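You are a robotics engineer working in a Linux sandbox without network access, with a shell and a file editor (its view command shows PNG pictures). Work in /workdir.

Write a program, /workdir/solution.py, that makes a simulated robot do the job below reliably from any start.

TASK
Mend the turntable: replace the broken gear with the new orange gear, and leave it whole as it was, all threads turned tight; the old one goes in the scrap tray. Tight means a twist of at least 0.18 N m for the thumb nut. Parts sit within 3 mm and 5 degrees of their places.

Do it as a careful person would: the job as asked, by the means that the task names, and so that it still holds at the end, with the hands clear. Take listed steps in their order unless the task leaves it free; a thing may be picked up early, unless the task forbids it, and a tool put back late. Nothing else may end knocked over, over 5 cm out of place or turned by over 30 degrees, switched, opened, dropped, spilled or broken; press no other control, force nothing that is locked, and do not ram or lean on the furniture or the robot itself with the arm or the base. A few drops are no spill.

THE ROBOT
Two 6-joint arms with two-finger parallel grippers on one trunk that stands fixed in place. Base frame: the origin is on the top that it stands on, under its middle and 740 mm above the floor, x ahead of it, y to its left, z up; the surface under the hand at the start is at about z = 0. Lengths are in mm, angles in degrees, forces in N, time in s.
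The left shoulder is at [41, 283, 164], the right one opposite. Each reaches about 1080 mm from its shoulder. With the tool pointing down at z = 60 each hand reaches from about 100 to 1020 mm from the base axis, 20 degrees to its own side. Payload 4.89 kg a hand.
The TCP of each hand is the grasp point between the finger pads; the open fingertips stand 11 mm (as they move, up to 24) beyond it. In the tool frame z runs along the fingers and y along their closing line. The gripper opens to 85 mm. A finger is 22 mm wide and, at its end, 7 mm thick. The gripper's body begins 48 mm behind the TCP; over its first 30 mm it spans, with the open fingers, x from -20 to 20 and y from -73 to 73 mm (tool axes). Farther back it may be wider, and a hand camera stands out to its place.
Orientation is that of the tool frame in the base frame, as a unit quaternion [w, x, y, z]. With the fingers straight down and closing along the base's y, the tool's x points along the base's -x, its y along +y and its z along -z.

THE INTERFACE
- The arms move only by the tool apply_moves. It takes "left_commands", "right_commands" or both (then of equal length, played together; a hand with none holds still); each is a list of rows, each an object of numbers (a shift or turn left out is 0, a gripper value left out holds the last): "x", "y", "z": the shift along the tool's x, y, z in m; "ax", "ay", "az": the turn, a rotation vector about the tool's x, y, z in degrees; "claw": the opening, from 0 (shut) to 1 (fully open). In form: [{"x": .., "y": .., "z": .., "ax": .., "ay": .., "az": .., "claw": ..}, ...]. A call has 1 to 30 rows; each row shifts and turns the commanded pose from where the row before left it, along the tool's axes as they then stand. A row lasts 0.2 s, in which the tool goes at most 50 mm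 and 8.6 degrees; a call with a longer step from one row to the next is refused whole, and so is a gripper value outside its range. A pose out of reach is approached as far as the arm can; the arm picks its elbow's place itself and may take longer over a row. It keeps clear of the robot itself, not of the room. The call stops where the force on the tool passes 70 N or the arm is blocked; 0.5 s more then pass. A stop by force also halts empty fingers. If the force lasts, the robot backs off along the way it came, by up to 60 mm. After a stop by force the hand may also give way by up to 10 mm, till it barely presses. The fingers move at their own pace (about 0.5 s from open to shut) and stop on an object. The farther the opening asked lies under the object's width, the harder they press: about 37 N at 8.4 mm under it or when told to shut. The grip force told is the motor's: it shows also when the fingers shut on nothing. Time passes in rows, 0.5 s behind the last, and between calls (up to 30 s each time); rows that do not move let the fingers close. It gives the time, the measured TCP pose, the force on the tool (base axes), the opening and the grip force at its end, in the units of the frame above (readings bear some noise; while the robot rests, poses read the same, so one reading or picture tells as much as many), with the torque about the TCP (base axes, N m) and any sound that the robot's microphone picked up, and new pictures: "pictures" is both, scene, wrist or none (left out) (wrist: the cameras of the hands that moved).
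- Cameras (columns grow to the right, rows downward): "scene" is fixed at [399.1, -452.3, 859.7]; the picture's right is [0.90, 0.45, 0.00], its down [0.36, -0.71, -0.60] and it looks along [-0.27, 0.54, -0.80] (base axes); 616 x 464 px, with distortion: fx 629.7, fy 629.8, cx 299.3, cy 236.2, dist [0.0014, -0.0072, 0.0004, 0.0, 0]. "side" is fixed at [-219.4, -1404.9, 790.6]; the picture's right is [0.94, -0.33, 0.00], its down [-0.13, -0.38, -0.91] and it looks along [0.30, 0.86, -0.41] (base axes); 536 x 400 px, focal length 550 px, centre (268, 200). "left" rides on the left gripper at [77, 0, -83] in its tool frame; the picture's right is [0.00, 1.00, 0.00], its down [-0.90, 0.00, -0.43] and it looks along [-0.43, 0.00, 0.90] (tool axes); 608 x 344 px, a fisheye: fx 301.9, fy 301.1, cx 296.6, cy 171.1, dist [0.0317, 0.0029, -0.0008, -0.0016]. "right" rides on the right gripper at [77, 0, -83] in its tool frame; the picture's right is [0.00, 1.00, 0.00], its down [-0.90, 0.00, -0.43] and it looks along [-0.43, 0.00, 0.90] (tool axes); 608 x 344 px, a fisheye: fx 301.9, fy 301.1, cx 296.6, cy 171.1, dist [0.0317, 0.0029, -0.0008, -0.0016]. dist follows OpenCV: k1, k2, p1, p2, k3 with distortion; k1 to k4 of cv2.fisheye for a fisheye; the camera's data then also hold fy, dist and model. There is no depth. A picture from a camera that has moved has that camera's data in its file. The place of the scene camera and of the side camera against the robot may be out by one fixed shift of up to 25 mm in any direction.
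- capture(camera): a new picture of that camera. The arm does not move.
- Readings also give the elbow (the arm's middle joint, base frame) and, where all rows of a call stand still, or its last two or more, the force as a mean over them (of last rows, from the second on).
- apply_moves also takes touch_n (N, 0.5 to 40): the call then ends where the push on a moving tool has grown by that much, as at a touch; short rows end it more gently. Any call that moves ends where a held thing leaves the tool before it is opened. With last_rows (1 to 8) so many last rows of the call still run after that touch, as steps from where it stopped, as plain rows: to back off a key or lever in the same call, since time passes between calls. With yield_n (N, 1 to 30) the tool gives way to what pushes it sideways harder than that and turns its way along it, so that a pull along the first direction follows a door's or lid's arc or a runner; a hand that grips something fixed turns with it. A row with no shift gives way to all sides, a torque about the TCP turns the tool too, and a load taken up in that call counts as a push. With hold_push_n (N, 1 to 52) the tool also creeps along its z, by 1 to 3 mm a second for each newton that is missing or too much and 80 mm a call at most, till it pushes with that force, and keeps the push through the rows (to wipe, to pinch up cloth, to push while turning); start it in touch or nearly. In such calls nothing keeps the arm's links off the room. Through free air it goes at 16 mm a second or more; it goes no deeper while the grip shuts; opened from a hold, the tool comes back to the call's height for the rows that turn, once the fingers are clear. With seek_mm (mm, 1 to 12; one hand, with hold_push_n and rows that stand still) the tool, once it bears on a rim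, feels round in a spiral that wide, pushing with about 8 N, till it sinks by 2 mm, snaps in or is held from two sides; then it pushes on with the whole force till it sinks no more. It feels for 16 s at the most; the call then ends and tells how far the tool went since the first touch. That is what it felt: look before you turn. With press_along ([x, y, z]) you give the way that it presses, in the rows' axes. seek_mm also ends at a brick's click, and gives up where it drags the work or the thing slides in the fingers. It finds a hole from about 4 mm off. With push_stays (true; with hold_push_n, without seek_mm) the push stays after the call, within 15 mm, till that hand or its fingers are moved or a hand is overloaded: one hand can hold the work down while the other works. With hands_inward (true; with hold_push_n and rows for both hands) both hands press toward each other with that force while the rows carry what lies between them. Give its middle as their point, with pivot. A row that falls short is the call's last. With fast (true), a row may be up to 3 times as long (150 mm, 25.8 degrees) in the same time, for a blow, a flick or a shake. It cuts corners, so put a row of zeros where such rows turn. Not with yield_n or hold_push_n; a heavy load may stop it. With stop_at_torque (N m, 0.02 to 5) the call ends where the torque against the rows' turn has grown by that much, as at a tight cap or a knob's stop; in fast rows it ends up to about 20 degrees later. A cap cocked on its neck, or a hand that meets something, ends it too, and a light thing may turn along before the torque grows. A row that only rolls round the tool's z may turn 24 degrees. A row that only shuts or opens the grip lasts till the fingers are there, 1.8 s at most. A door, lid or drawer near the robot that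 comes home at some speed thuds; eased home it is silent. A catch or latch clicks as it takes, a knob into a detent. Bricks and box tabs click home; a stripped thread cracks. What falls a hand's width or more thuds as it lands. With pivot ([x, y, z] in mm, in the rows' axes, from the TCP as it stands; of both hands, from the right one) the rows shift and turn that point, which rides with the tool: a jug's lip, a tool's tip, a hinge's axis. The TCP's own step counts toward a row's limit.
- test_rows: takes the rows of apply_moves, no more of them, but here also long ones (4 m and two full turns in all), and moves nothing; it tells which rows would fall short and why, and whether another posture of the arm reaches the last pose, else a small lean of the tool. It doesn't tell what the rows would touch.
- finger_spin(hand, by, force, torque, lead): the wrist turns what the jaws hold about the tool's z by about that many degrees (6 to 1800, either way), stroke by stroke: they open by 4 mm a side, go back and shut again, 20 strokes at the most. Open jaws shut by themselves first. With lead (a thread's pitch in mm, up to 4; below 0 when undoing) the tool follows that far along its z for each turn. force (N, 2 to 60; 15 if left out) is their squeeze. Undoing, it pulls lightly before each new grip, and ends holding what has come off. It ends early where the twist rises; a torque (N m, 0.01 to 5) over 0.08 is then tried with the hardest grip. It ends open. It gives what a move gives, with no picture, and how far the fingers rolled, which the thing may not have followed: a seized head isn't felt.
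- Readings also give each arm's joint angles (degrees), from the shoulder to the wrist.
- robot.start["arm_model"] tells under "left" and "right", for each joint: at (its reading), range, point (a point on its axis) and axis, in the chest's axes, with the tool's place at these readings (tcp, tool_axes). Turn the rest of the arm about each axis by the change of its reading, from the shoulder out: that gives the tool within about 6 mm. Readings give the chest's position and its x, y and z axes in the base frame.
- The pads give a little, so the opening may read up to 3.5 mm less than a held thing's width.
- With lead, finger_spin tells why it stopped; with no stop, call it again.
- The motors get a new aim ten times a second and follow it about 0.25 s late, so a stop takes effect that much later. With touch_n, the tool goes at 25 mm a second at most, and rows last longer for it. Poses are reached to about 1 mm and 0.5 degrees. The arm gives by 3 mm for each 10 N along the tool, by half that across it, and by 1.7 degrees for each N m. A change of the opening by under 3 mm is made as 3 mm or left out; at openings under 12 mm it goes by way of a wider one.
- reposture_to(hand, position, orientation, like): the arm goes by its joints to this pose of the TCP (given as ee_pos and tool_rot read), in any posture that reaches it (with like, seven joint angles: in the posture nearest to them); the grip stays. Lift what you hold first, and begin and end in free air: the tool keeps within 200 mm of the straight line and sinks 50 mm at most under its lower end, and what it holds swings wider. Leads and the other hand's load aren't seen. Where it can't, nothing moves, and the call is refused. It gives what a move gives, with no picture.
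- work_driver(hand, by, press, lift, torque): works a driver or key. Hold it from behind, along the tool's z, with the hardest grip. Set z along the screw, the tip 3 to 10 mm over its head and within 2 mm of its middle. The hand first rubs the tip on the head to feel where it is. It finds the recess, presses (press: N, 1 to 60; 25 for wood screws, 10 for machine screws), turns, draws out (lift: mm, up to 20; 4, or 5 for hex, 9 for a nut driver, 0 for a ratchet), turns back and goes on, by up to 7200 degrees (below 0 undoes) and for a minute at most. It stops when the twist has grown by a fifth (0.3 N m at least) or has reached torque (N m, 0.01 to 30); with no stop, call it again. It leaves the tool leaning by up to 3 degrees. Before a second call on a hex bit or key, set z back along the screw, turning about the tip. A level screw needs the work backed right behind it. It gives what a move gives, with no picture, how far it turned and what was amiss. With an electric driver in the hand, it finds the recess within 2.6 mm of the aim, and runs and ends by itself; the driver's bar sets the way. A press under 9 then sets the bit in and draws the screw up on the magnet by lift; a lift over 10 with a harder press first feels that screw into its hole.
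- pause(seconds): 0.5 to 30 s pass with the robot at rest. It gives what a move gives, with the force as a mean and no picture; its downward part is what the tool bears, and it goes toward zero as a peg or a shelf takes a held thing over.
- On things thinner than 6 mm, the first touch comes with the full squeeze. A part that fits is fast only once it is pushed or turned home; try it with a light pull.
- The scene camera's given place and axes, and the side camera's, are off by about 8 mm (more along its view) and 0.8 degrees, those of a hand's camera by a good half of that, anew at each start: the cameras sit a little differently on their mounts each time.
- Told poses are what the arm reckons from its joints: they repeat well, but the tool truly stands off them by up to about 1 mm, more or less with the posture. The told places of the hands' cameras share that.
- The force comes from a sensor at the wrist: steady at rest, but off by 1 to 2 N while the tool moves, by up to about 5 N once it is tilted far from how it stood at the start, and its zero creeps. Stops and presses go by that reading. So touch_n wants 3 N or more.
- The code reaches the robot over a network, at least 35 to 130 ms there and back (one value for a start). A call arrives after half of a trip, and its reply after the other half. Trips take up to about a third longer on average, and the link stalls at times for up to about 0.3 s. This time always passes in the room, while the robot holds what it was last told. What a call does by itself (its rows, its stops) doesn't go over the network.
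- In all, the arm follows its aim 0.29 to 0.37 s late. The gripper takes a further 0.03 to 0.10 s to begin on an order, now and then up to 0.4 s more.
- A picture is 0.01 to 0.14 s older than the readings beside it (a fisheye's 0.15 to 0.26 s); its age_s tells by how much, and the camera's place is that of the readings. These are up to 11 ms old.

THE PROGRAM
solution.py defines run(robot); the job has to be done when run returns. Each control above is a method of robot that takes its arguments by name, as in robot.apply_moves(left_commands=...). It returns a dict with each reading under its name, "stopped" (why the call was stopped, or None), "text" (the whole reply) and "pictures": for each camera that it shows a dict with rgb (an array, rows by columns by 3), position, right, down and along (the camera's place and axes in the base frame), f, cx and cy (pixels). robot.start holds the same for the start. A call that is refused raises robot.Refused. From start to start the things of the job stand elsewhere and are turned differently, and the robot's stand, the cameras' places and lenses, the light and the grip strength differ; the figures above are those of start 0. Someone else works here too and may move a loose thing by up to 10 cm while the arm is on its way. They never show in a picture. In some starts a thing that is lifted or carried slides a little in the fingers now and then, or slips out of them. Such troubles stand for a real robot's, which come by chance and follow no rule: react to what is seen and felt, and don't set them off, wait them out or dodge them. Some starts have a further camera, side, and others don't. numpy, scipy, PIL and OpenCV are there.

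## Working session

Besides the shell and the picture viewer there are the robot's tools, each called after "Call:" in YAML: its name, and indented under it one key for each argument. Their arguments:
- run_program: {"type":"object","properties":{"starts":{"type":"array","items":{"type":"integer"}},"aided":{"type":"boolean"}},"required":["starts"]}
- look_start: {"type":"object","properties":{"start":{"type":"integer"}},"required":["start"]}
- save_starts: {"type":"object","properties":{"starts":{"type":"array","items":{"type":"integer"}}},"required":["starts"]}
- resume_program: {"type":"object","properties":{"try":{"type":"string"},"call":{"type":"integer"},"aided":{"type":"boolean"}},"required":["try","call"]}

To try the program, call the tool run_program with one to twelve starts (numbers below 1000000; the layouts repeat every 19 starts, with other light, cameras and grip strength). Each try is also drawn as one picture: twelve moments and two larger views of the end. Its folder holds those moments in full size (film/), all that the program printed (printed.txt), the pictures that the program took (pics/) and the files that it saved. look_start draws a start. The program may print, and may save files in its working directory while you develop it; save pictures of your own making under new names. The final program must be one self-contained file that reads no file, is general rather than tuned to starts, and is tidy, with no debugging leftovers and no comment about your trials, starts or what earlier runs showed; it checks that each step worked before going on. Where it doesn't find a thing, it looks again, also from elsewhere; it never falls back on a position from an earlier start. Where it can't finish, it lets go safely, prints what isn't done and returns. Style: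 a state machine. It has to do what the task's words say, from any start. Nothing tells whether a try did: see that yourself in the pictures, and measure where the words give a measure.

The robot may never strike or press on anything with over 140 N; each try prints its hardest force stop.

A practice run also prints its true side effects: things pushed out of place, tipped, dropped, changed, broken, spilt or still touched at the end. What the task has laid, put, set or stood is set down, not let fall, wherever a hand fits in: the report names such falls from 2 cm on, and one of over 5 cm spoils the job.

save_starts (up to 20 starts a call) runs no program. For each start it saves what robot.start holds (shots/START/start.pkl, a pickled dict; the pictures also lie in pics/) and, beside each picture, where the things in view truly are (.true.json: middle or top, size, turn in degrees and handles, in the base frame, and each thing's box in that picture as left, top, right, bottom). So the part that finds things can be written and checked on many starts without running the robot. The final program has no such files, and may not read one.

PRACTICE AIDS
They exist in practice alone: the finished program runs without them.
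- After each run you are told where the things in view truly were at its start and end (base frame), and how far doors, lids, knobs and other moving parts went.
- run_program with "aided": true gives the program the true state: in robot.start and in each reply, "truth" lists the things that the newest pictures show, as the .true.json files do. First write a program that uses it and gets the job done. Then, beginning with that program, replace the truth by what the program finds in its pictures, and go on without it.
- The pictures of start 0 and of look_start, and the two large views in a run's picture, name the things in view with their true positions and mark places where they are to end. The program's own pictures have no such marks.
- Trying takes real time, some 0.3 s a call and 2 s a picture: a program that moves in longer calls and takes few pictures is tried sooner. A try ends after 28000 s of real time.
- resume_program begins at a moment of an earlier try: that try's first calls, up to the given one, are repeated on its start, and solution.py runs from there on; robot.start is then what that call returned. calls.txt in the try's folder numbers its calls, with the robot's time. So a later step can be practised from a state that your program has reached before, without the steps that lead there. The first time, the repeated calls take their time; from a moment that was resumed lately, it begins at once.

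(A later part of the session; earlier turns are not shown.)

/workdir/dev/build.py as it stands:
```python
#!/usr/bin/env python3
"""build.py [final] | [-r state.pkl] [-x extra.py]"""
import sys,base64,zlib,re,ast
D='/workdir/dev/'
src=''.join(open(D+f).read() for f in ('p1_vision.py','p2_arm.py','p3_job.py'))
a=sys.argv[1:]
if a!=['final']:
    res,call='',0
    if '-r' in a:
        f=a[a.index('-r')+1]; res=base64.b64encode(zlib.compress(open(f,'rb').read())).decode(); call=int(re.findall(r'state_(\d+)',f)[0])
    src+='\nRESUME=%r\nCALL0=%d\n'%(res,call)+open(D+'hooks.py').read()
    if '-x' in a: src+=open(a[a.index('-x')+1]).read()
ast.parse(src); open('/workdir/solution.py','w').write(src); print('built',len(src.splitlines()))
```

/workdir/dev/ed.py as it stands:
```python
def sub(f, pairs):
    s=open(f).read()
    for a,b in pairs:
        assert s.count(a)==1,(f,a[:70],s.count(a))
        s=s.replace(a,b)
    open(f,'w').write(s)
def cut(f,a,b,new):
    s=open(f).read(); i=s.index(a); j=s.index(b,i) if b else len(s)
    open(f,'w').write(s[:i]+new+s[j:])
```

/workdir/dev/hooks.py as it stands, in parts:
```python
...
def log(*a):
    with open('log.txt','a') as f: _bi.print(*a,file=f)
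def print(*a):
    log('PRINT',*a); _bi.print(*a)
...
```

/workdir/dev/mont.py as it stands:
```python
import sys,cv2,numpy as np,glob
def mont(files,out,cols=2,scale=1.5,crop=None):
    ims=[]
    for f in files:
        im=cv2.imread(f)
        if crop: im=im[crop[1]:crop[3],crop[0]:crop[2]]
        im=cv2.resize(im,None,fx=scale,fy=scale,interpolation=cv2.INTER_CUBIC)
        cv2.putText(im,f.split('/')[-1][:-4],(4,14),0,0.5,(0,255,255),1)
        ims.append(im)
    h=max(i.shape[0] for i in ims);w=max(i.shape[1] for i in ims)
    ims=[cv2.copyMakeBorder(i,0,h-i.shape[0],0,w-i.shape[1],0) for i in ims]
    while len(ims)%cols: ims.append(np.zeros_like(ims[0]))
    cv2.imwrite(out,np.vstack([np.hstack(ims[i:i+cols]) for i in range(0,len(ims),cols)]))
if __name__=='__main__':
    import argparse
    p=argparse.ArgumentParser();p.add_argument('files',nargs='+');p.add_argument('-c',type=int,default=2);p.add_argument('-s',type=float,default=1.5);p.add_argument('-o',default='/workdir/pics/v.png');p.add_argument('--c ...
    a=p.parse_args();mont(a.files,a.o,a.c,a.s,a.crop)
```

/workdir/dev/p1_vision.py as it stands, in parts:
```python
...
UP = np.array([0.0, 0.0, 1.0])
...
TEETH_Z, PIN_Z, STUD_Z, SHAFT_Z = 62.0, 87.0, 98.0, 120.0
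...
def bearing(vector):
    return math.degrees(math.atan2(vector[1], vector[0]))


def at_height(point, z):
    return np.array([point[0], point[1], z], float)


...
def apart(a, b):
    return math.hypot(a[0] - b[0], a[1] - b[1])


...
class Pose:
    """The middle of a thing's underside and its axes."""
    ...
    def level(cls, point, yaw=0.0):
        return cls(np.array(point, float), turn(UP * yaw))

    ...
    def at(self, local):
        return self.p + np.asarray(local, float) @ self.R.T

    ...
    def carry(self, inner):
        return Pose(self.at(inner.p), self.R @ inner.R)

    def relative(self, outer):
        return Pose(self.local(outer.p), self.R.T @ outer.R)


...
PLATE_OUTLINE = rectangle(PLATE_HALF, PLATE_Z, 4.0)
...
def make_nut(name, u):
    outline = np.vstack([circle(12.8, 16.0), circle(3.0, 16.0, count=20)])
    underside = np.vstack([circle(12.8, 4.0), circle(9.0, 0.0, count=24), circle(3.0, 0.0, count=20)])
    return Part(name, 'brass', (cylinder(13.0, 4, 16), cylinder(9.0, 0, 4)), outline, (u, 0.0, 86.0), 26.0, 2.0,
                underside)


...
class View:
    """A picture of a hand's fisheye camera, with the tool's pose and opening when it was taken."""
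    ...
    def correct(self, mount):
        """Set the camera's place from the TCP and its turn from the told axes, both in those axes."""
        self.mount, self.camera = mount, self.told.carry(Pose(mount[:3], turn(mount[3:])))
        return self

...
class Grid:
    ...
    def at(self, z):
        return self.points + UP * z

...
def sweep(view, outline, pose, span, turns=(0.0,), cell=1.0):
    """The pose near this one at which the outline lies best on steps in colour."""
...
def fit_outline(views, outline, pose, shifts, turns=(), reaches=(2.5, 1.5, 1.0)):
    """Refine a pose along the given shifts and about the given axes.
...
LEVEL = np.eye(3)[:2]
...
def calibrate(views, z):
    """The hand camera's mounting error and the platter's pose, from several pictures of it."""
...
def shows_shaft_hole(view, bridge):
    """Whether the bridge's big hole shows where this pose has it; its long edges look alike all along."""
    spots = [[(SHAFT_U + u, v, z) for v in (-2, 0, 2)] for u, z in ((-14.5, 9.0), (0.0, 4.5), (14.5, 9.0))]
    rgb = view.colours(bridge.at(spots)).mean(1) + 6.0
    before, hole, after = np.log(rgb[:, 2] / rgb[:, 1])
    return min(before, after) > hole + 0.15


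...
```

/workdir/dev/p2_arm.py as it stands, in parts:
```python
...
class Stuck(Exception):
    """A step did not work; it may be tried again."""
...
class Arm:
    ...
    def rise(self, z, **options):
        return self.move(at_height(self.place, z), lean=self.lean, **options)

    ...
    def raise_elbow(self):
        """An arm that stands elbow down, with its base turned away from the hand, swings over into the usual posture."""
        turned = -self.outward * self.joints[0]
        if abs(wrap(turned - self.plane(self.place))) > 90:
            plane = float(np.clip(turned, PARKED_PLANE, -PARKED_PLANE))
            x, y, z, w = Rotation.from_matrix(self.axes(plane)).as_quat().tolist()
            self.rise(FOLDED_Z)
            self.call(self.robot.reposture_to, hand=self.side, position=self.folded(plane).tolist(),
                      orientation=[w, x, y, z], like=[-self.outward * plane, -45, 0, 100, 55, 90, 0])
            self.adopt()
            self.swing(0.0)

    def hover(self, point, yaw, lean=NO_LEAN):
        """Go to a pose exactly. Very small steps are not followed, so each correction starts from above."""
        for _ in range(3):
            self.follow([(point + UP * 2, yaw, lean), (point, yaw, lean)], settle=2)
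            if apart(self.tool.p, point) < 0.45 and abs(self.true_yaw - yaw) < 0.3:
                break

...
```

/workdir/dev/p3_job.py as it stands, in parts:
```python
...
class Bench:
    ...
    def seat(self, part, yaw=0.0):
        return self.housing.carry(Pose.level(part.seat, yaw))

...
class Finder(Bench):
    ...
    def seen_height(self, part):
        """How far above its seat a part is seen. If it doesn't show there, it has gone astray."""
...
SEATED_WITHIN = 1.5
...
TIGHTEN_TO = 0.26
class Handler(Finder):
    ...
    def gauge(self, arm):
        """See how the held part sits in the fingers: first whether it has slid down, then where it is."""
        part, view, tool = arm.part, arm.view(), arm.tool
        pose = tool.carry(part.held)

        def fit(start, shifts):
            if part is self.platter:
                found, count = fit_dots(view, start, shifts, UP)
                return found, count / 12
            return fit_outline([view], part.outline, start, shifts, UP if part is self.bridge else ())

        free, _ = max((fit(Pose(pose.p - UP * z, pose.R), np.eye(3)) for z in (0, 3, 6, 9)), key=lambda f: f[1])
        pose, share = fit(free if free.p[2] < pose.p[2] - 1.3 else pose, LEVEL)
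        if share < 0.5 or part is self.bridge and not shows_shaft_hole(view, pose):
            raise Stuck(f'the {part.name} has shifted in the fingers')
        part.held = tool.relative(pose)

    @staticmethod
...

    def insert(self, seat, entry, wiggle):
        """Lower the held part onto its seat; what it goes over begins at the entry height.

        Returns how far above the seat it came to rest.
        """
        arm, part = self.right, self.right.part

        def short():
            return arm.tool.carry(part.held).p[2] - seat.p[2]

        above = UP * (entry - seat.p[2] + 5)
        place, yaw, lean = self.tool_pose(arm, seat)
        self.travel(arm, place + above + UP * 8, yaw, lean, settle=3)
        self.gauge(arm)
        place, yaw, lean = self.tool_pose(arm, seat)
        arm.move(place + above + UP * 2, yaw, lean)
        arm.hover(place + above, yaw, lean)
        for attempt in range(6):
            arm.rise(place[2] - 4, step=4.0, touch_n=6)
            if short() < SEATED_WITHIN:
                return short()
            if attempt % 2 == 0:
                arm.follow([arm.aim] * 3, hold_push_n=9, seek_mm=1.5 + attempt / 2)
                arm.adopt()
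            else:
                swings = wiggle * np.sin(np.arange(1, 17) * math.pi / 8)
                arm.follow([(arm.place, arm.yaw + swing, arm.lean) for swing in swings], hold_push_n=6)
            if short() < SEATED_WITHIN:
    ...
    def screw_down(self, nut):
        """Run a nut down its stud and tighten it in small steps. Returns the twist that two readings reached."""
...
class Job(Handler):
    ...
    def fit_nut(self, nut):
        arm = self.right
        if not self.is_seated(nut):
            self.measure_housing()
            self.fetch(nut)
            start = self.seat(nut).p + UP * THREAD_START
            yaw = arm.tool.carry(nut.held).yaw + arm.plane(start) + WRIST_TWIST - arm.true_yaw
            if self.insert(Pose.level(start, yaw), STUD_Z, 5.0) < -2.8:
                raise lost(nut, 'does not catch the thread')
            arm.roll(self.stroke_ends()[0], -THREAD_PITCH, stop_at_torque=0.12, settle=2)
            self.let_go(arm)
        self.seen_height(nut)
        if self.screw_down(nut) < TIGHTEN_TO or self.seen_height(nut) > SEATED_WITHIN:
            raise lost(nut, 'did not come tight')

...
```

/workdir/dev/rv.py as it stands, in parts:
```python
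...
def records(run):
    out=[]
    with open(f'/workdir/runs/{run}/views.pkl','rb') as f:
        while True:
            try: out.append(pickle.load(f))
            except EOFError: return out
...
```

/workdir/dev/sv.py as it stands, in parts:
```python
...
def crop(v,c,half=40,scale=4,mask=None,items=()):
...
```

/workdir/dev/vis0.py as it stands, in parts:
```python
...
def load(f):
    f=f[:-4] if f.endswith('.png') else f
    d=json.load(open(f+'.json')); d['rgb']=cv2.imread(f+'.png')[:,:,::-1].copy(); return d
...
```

View /workdir/pics/v.png

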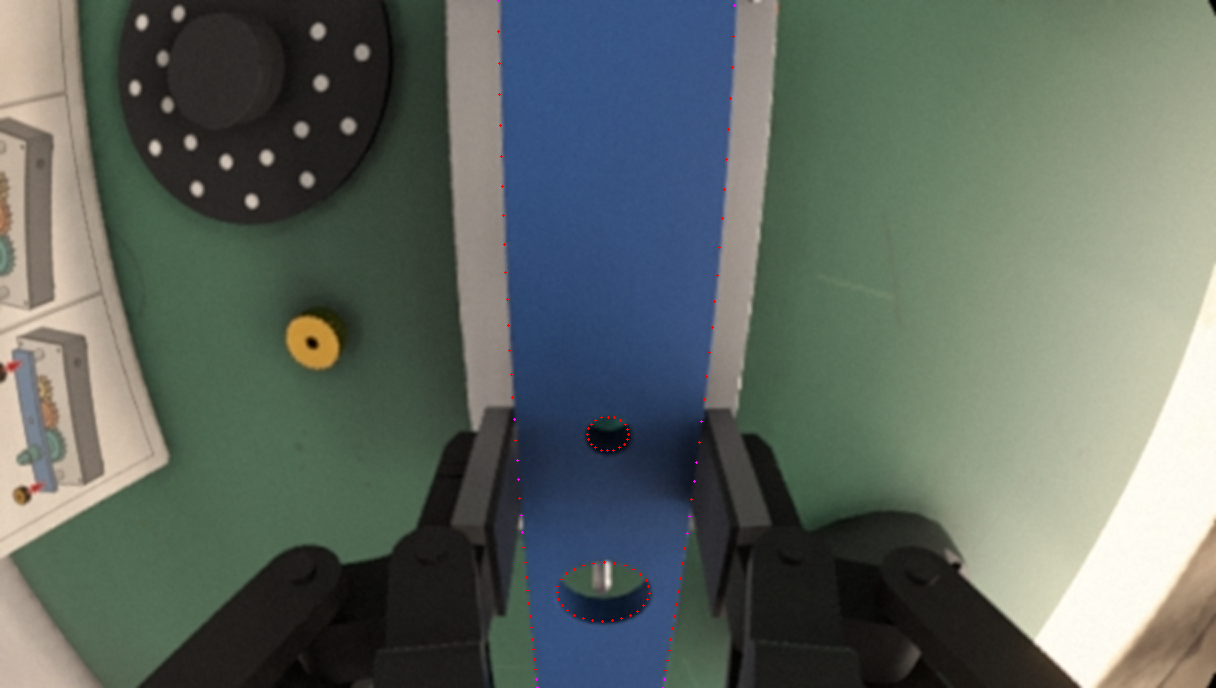

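```bash
cd /workdir; cat > dev/st2.py <<'E'
import glob,re,sys,numpy as np
P=r'P\(([-\d.]+),([-\d.]+),([-\d.]+) y([-\d.]+)'
for want in sys.argv[1].split(','):
  rows=[]
  for f in sorted(sum((glob.glob('/workdir/runs/%s_*/log.txt'%a) for a in sys.argv[2:]),[])):
    state='';fit=None;calls=[]
    for l in open(f):
        if l.startswith('STATE'): state=l.split(' call')[0][6:]
        if want not in state or not state.startswith('fit'): continue
        if l.startswith(('  fit_outline','  fit_dots')): 
            m=re.findall(P,l)
            if len(m)==2:
                if not fit or calls: first=np.array(m[0],float)
                fit=(first,np.array(m[1],float)); calls=[]
        if l.startswith('  #') and fit: t=l.split(); calls.append((np.array(t[4:7],float),'seek' in l,'touch_n' in l))
        if l.startswith('  insert') and fit:
            hov=[c[0] for c in calls if not c[1] and not c[2]][-1]; end=calls[-1][0]
            rows.append((f.split('/')[-2].replace('_start','_'),fit[1][:3]-fit[0][:3],end-hov,any(c[1] for c in calls))); fit=None
  print(want)
  G=np.array([r[1] for r in rows]);E=np.array([r[2] for r in rows]);S=np.array([r[3] for r in rows])
  ok=np.abs(G[:,2])<0.5
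  print(' gauge corr mean',G[ok].mean(0).round(2),'sd',G[ok].std(0).round(2),' end-hover mean',E[ok].mean(0).round(2),'sd',E[ok].std(0).round(2))
  for k in (0,1): print('  axis',k,'slope',np.polyfit(G[ok,k],E[ok,k],1).round(2),'r %.2f'%np.corrcoef(G[ok,k],E[ok,k])[0,1])
  print('  seek:',*['%s g%s e%s;'%(r[0],r[1].round(1),r[2][:2].round(1)) for r in rows if r[3] or abs(r[1][2])>=0.5])
E
python3 dev/st2.py bridge,nut,gear,platter 014 015 017 018 026 | cut -c1-1500
```

```text
bridge
 gauge corr mean [0.01 0.59 0.  ] sd [0.11 0.52 0.  ]  end-hover mean [ -0.09   0.44 -48.08] sd [0.65 0.71 0.35]
  axis 0 slope [ 0.75 -0.09] r 0.13
  axis 1 slope [0.6  0.08] r 0.44
  seek: 014_23 g[ 0.   0.4 -3.3] e[-0.5  0.3]; 014_26 g[0.2 1.1 0. ] e[0.  0.5]; 014_27 g[0.1 0.8 0. ] e[-3.2  2. ]; 014_28 g[-0.2  0.5  0. ] e[-0.8  0.1]; 015_39 g[ 0.   0.8 -3.5] e[0.2 1.1]; 015_41 g[0.3 1.  0. ] e[0.3 0.8]; 015_42 g[-0.1  0.8  0. ] e[0.1 1. ]; 015_43 g[-0.1  0.1 -2.7] e[-0.1  0. ]; 015_47 g[0.  1.3 0. ] e[0.  1.2]; 015_49 g[-0.1  0.8  0. ] e[0.  0.3]; 017_31 g[0.1 0.3 0. ] e[0.2 0. ]; 017_35 g[ 0.  -0.4  0. ] e[ 0.4 -1.1]; 017_53 g[0.1 1.  0. ] e[0.  0.4]; 017_54 g[-0.1 -0.3  0. ] e[ 0.1 -1. ]; 018_58 g[0.  0.6 0. ] e[0.4 1.5]; 018_60 g[-0.1  0.7  0. ] e[-1.5  2.3]; 018_61 g[ 0.  -0.5 -2.7] e[-1.  -1.7]; 018_68 g[0.  1.2 0. ] e[-0.7  2.1]; 026_74 g[0.  1.3 0. ] e[-0.5  1.9];
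nut
 gauge corr mean [-0.18 -0.1   0.  ] sd [0.32 0.21 0.  ]  end-hover mean [ -0.18  -0.12 -11.34] sd [0.34 0.38 0.5 ]
  axis 0 slope [ 0.33 -0.12] r 0.31
  axis 1 slope [ 0.24 -0.1 ] r 0.14
  seek: 014_19 g[-0.2 -0.1  0. ] e[ 0.1 -0.3]; 014_20 g[-0.2  0.   0. ] e[-0.5 -0.6]; 014_23 g[-0.3 -0.5  0. ] e[-0.4  0.1]; 014_23 g[-0.2 -0.5  0. ] e[-0.7 -0.5]; 015_41 g[-0.9 -0.4  0. ] e[-0.4 -0.4]; 015_46 g[-0.2  0.1  0. ] e[-0.1 -0.2]; 015_49 g[ 0.5  0.  -2.9] e[0.7 0.1]; 017_31 g[-1.2 -0.8  0. ] e[-0.3  0. ]; 017_31 g[-0.1 -0.1  0. ] e[ 0.  -0.8]; 017_32 g[0.1 0.1 0. ] e[-0.3 -0.2]; 017_34 g[-0.3 -0.1  0. ] e[-0.5 -0.3]; 017_54 g[-0.6 -0.4  0. ] e[-0.2  0. ]; 017_54 g[-0.5 -0.1  0. ] e[-0.7 -0.3]; 017_55 g[-0.1  0.3  0. ] e[-0.8  0.2]; 018_59 g[-0.4 -0.5 -2.2] e[-0.6 -0.5]; 018_59 g[-0.2 -0.3  0. ] e[ 0.  -0.2]; 018_60 g[ 0.  -0.2  0. ] e[0.1 0.1]; 018_61 g[-0.4  0.   0. ] e[-1.6 -1.2]; 018_62 g[-0.8 -0.4  0. ] e[-0.6 -0.1]; 018_68 g[-0.8 -0.4  0. ] e[-0.9 -0.6]; 026_72 g[-0.4 -0.3  0. ] e[-0.9 -0.1]; 026_73 g[ 0.2 -0.1  0. ] e[ 0.1 -0.9]; 026_74 g[-0.3 -0.4  0. ] e[-0.6 -0.3]; 026_78 g[-0.1 -0.4  0. ] e[-0.9 -1.6];
gear
 gauge corr mean [0.02 0.23 0.  ] sd [0.12 0.23 0.  ]  end-hover mean [  0.05   0.37 -42.07] sd [0.3  0.32 0.39]
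  axis 0 slope [-0.14  0.05] r -0.06
  axis 1 slope [0.12 0.34] r 0.08
  seek: 014_25 g[0.2 0.1 0. ] e[0.  1.4]; 014_30 g[0.  0.1 0. ] e[0.2 0.3]; 015_44 g[-0.1  0.3  0. ] e[-0.8  1.1]; 017_51 g[-0.1  0.4  0. ] e[0.  0.1]; 018_62 g[0.1 0.  0. ] e[-0.2  0.2]; 018_65 g[-0.2 -0.1  0. ] e[-0.1 -0.3]; 026_74 g[0.2 0.6 0. ] e[-0.7  0.1];
platter
 gauge corr mean [ 0.01 -0.02  0.  ] sd [0.11 0.28 0.  ]  end-hover mean [-2.000e-02  1.000e-02 -1.808e+01] sd [0.21 0.24 0.33]
  axis 0 slope [-0.48 -0.02] r -0.25
  axis 1 slope [0.2  0.01] r 0.23
  seek: 015_41 g[0.1 0.4 0. ] e[0.  0.3]; 015_44 g[-0.1  0.   0. ] e[-0.4 -0.3]; 015_49 g[-0.1 -0.3  0. ] e[ 0.2 -0.1]; 018_61 g[ 0.  -0.5  0. ] e[-0.4  0.1]; 018_62 g[0.1 0.3 0. ] e[-0.1  0.3];
```

```bash
cd /workdir; python3 - <<'E'
import json,glob
L=[l.split() for l in open('runs/021_start72/calls.txt')]
out=[];prev=0
fs=sorted(glob.glob('runs/021_start72/pics/*right.json'))[1:]
caps=[l for l in L if l[3]=='capture']
print(len(fs),len(caps))
for l,f in zip(caps,fs):
    n=int(l[0]); d=json.load(open(f))
    if n>255: out.append('%d(%s) +%d t%s [%d %d %d]'%(n,f[-14:-11],n-prev,l[1],*d['position']))
    prev=n
print('\n'.join(out))
E
grep -h "screw_down\|seen_height [a-z]* nut" runs/01[578]_*/log.txt runs/026_*/log.txt | awk '{k=$1; v=$NF; a[k]=a[k]" "v} END{for(k in a) print k, a[k]}' | python3 -c "
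import sys,numpy as np
for l in sys.stdin:
    t=l.split(); v=np.sort(np.array(t[1:],float)); print(t[0],len(v),np.histogram(v,bins=16))"
```

```text
82 82
262(304) +10 t531.4 [384 132 220]
271(314) +9 t564.5 [282 0 253]
273(316) +2 t570.9 [355 0 255]
322(368) +49 t683.8 [281 0 255]
324(370) +2 t690.2 [355 0 256]
326(373) +2 t692.1 [355 0 256]
328(375) +2 t698.5 [282 0 256]
330(377) +2 t701.9 [173 -35 243]
340(387) +10 t719.4 [392 -67 222]
349(397) +9 t753.0 [283 1 254]
351(399) +2 t759.3 [356 0 256]
399(449) +48 t865.9 [283 0 255]
401(452) +2 t872.2 [355 0 256]
403(454) +2 t875.1 [453 -116 284]
405(456) +2 t879.1 [293 -223 283]
407(458) +2 t883.2 [186 -61 284]
409(460) +2 t887.3 [348 45 284]
411(462) +2 t892.5 [283 0 255]
413(464) +2 t898.9 [356 0 255]
460(513) +47 t1001.7 [485 131 284]
462(515) +2 t1005.8 [321 26 284]
464(517) +2 t1010.1 [427 -136 283]
466(519) +2 t1014.1 [589 -31 284]
468(521) +2 t1018.1 [356 0 256]
470(524) +2 t1024.6 [282 0 256]
472(526) +2 t1028.8 [456 -39 244]
481(535) +9 t1044.3 [392 -69 220]
490(544) +9 t1062.0 [282 0 255]
492(546) +2 t1068.2 [356 0 255]
530(586) +38 t1159.1 [283 0 256]
532(588) +2 t1165.4 [355 0 256]
534(590) +2 t1167.4 [356 0 255]
536(592) +2 t1173.7 [283 0 256]
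538(594) +2 t1177.9 [275 188 243]
549(605) +11 t1194.0 [317 -36 249]
556(613) +7 t1202.7 [319 -36 264]
seen_height 148 (array([13, 29, 22,  9,  1,  0,  0,  0,  0,  0,  0,  1,  6, 22, 37,  8]), array([-0.68 , -0.255,  0.17 ,  0.595,  1.02 ,  1.445,  1.87 ,  2.295,
        2.72 ,  3.145,  3.57 ,  3.995,  4.42 ,  4.845,  5.27 ,  5.695,
        6.12 ]))
screw_down 74 (array([16,  9, 11,  9,  9,  0,  7,  2,  3,  4,  0,  1,  0,  0,  2,  1]), array([0.26    , 0.268125, 0.27625 , 0.284375, 0.2925  , 0.300625,
       0.30875 , 0.316875, 0.325   , 0.333125, 0.34125 , 0.349375,
       0.3575  , 0.365625, 0.37375 , 0.381875, 0.39    ]))
```

```bash
cd /workdir/dev; cat > g4.py <<'E'
from rv import *
CAMR=np.array([[0,1,0],[-0.9,0,-0.43],[-0.43,0,0.9]]).T; CAMR/=np.linalg.norm(CAMR,axis=0)
def load(f,mount=None,opening=85):
    d=json.load(open(f)); d['rgb']=cv2.imread(f[:-5]+'.png')[:,:,::-1].copy()
    R=np.column_stack([d['right'],d['down'],d['along']])@CAMR.T
    v=View(d,Pose(np.array(d['position'],float)-R@[77,0,-83],R),opening,None)
    if mount is not None: v.correct(v.mount+mount)
    return v
def mount_of(run):
    vs=[load(f) for f in sorted(glob.glob(f'/workdir/runs/{run}/pics/*right.json'))[1:8]]
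    m0=vs[0].mount.copy(); r=calibrate(vs,107.0); return r[0]-m0
if __name__=='__main__':
  run='021_start72'; m=mount_of(run); ims=[]
  for pair,u in(((368,370),90),((449,452),-90),((462,464),-90),((586,588),-90)):
    vs=[load(f'/workdir/runs/{run}/pics/{n:03d}_right.json',m) for n in pair]
    h=Pose.level((319.5,-0.5,0),90); h=sweep(vs[0],PLATE_OUTLINE,h,4,np.arange(-2,3)); h,s=fit_outline(vs,PLATE_OUTLINE,h,LEVEL,UP)
    nut=make_nut('n',u); seat=h.carry(Pose.level(nut.seat))
    fits=[fit_outline(vs,nut.outline,Pose(seat.p+UP*z,seat.R),np.eye(3)) for z in (0,3,6,12)]
    print(pair,[((p.p-seat.p).round(1),round(s,2)) for p,s in fits])
    p=max(fits,key=lambda f:f[1])[0]
    from sv import crop
    ims.append(np.vstack([crop(v,seat.p+UP*12,36,4,items=[p.at(nut.outline[:,:3])]) for v in vs]))
  cv2.imwrite('/workdir/pics/v.png',np.hstack(ims))
E
python3 g4.py
```

```text
(368, 370) [(array([-0.2, -0.2,  0.5]), np.float64(0.96)), (array([-0.2, -0.2,  0.5]), np.float64(0.96)), (array([-0.2, -0.2,  0.5]), np.float64(0.96)), (array([ 0.6,  0.7, 13. ]), np.float64(0.16))]
(449, 452) [(array([-0.6,  0.8,  1.5]), np.float64(0.94)), (array([-0.6,  0.8,  1.6]), np.float64(0.94)), (array([-0.6,  0.8,  1.6]), np.float64(0.94)), (array([-0.7, -1. , 12.8]), np.float64(0.12))]
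(462, 464) [(array([-0. , -0.3, -0.4]), np.float64(0.96)), (array([-0. , -0.3, -0.4]), np.float64(0.96)), (array([-0. , -0.3, -0.4]), np.float64(0.96)), (array([-1. , -0.8, 13. ]), np.float64(0.13))]
(586, 588) [(array([-0.1, -0.4, -0.5]), np.float64(0.96)), (array([-0.1, -0.3, -0.5]), np.float64(0.96)), (array([-0.1, -0.3, -0.5]), np.float64(0.96)), (array([-0.8,  0.4, 14.2]), np.float64(0.12))]
```

View /workdir/pics/v.png

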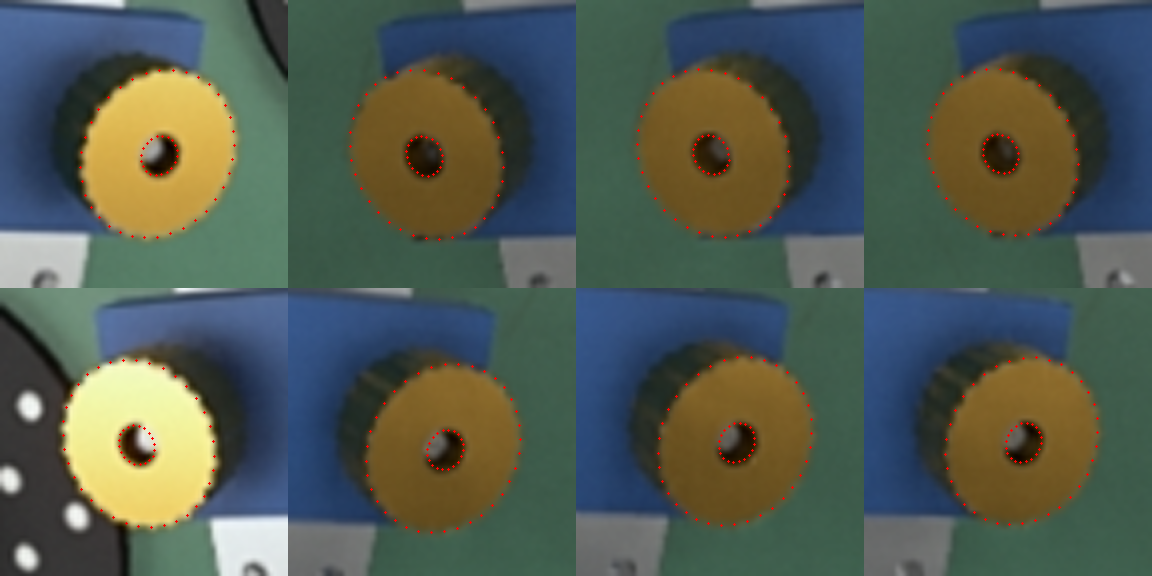

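```bash
cd /workdir/dev; cat > g5.py <<'E'
from g4 import *
run='021_start72'; m=mount_of(run)
for n in (314,316,368,370,373,375,397,399,449,452,462,464,521,524,544,546,586,588,590,592):
    f=f'/workdir/runs/{run}/pics/{n:03d}_right.json'; v=load(f,m); d=json.load(open(f))
    h=Pose.level((319.5,-0.5,0),90); h=sweep(v,PLATE_OUTLINE,h,4,np.arange(-2,3)); h,s=fit_outline([v],PLATE_OUTLINE,h,LEVEL,UP)
    print(n,d.get('age_s'),np.round(d['position'],1),'yaw %.2f'%bearing(d['right']),'plate',h.p[:2].round(2),'%.2f'%h.yaw,'%.2f'%s)
E
python3 g5.py; sed -n 395,403p ../runs/021_start72/calls.txt
```

```text
314 0.261 [282.    0.3 253.3] yaw 89.86 plate [319.93   0.62] 90.03 0.86
316 0.247 [355.8   0.5 255.8] yaw -90.11 plate [319.71   0.69] 90.00 0.81
368 0.237 [281.7   0.4 255.4] yaw 89.86 plate [320.04   0.88] 90.11 0.88
370 0.252 [355.5   0.4 256.4] yaw -90.41 plate [319.64   0.65] 89.92 0.82
373 0.256 [355.5   0.4 256.4] yaw -90.42 plate [319.67   0.61] 89.94 0.82
375 0.262 [2.825e+02 1.000e-01 2.560e+02] yaw 90.05 plate [319.61   0.84] 90.06 0.86
397 0.235 [283.    1.5 254.2] yaw 89.35 plate [319.92   0.66] 90.20 0.88
399 0.247 [3.566e+02 2.000e-01 2.566e+02] yaw -90.46 plate [320.02   0.84] 90.08 0.83
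449 0.248 [283.8  -0.  255.7] yaw 90.28 plate [3.1976e+02 1.1000e-01] 90.51 0.88
452 0.251 [355.9   0.5 256.5] yaw -89.78 plate [3.1938e+02 2.1000e-01] 89.93 0.86
462 0.26 [283.3   0.  255.4] yaw 90.35 plate [319.56   0.68] 89.99 0.87
464 0.256 [ 3.566e+02 -2.000e-01  2.553e+02] yaw -89.58 plate [3.1976e+02 2.7000e-01] 89.95 0.84
521 0.255 [3.564e+02 3.000e-01 2.563e+02] yaw -90.26 plate [ 3.1926e+02 -1.0000e-01] 89.73 0.79
524 0.25 [282.6   0.9 256.2] yaw 89.90 plate [ 3.1935e+02 -1.7000e-01] 89.95 0.84
544 0.25 [282.7   0.9 255.1] yaw 89.80 plate [ 3.1947e+02 -1.7000e-01] 90.01 0.87
546 0.243 [356.1  -0.6 255.2] yaw -90.21 plate [ 3.1935e+02 -1.3000e-01] 89.94 0.90
586 0.246 [283.3   0.8 256. ] yaw 89.56 plate [319.25  -0.43] 89.99 0.86
588 0.262 [3.558e+02 3.000e-01 2.560e+02] yaw -90.24 plate [319.31  -0.64] 90.02 0.82
590 0.252 [356.2  -0.8 255.9] yaw -90.23 plate [319.17  -0.82] 90.02 0.77
592 0.231 [283.1  -0.6 256. ] yaw 90.03 plate [319.3   -0.52] 90.03 0.86
395 860.5 s apply_moves
396 861.6 s apply_moves
397 862.7 s apply_moves
398 865.8 s apply_moves
399 865.9 s capture
400 872.0 s apply_moves
401 872.2 s capture
402 875.0 s apply_moves
403 875.1 s capture
```

```bash
cd /workdir/dev; cat > g6.py <<'E'
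from rv import *
D=[];P=[]
for run in sorted(glob.glob('/workdir/runs/01[57]_*')+glob.glob('/workdir/runs/026_*')):
    recs=records(run.split('/')[-1]); files=[json.load(open(f)) for f in sorted(glob.glob(run+'/pics/*right.json')) if 'true' not in f]
    k=0; rel=[]
    for r in recs:
        n,side,told,p,R=r[:5]
        while k<len(files) and not np.allclose(files[k]['position'],told,atol=0.06): k+=1
        if k==len(files): break
        d=files[k]; k+=1
        rel.append((Rotation.from_matrix(R.T@np.column_stack([d['right'],d['down'],d['along']])),(np.array(told)-p)@R))
    m=Rotation.concatenate([x[0] for x in rel]).mean(); pm=np.median([x[1] for x in rel],0)
    D+=[np.degrees((x[0]*m.inv()).magnitude()) for x in rel]; P+=[np.linalg.norm(x[1]-pm) for x in rel]
D=np.array(D);P=np.array(P); print(len(D)); print(np.histogram(D,[0,.05,.1,.15,.2,.3,.4,.6,1,5])[0]); print(np.histogram(P,[0,.1,.2,.3,.4,.5,.7,1,2,9])[0])
print(d)
E
python3 g6.py | cut -c1-600
```

```text
1838
[295 921 495 114  13   0   0   0   0]
[  6  27  76 143 171 345 306 659 105]
{'position': [217.5, 162.9, 264.4], 'right': [-1.0, -0.0003, -0.0003], 'down': [-0.0004, 0.905, 0.4254], 'along': [0.0002, 0.4254, -0.905], 'f': 301.9, 'cx': 296.6, 'cy': 171.1, 'fy': 301.1, 'dist': [0.0317, 0.0029, -0.0008, -0.0016], 'model': 'fisheye', 'age_s': 0.174}
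```

```bash
cd /workdir/dev; cat > e9.py <<'E'
from ed import *
sub('p2_arm.py',[
('"""An arm that stands elbow down, with its base turned away from the hand, swings over into the usual posture."""',
 '"""An arm that stands elbow down, its base turned away from the hand, swings over into the usual posture."""'),
])
sub('p3_job.py',[
('''        """See how the held part sits in the fingers: first whether it has slid down, then where it is."""
''','''        """See how the held part sits in the fingers: first whether it has slid down, then where it is.

        The camera sees it at a slant, so a small shift aside is only partly believed.
        """
'''),
('''        pose, share = fit(free if free.p[2] < pose.p[2] - 1.3 else pose, LEVEL)
        if share < 0.5 or part is self.bridge and not shows_shaft_hole(view, pose):
            raise Stuck(f'the {part.name} has shifted in the fingers')
        part.held = tool.relative(pose)
''','''        seen, share = fit(free if free.p[2] < pose.p[2] - 1.3 else pose, LEVEL)
        if share < 0.5 or part is self.bridge and not shows_shaft_hole(view, seen):
            raise Stuck(f'the {part.name} has shifted in the fingers')
        belief = 0.3 if apart(seen.p, pose.p) < 2.0 else 1.0
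        part.held = tool.relative(Pose(at_height(pose.p + belief * (seen.p - pose.p), seen.p[2]), seen.R))
'''),
('''    def insert(self, seat, entry, wiggle):''','''    def feel_over_shaft(self):
        """Lower the bridge to just over the studs. A push on the shaft's shoulder would tip it in the fingers."""
        arm = self.right
        start, yaw, lean = arm.aim
        drop = arm.tool.carry(self.bridge.held).p[2] - STUD_Z - 3
        for shift in (1.2, -1.2, 0.0):
            if not arm.rise(start[2] - drop, step=4.0, touch_n=6):
                return
            arm.hover(start + self.housing.R[:, 0] * shift, yaw, lean)
        raise Stuck('the bridge does not go over the shaft')

    def insert(self, seat, entry, wiggle):'''),
('''        arm.hover(place + above, yaw, lean)
        for attempt''','''        arm.hover(place + above, yaw, lean)
        if part is self.bridge:
            self.feel_over_shaft()
        for attempt'''),
("STUD_Z, 5.0) < -2.8:","STUD_Z, 5.0) < -3.6:"),
("if self.screw_down(nut) < TIGHTEN_TO or self.seen_height(nut) > SEATED_WITHIN:","if self.screw_down(nut) < TIGHTEN_TO or all(self.seen_height(nut) > SEATED_WITHIN for _ in range(2)):"),
])
E
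python3 e9.py; python3 build.py; python3 lint.py
```

```text
built 1996
undefined {'EXTRA'}
self attrs set()
unused ['arms', 'job', 'Refused']
long [] lines 1885
```

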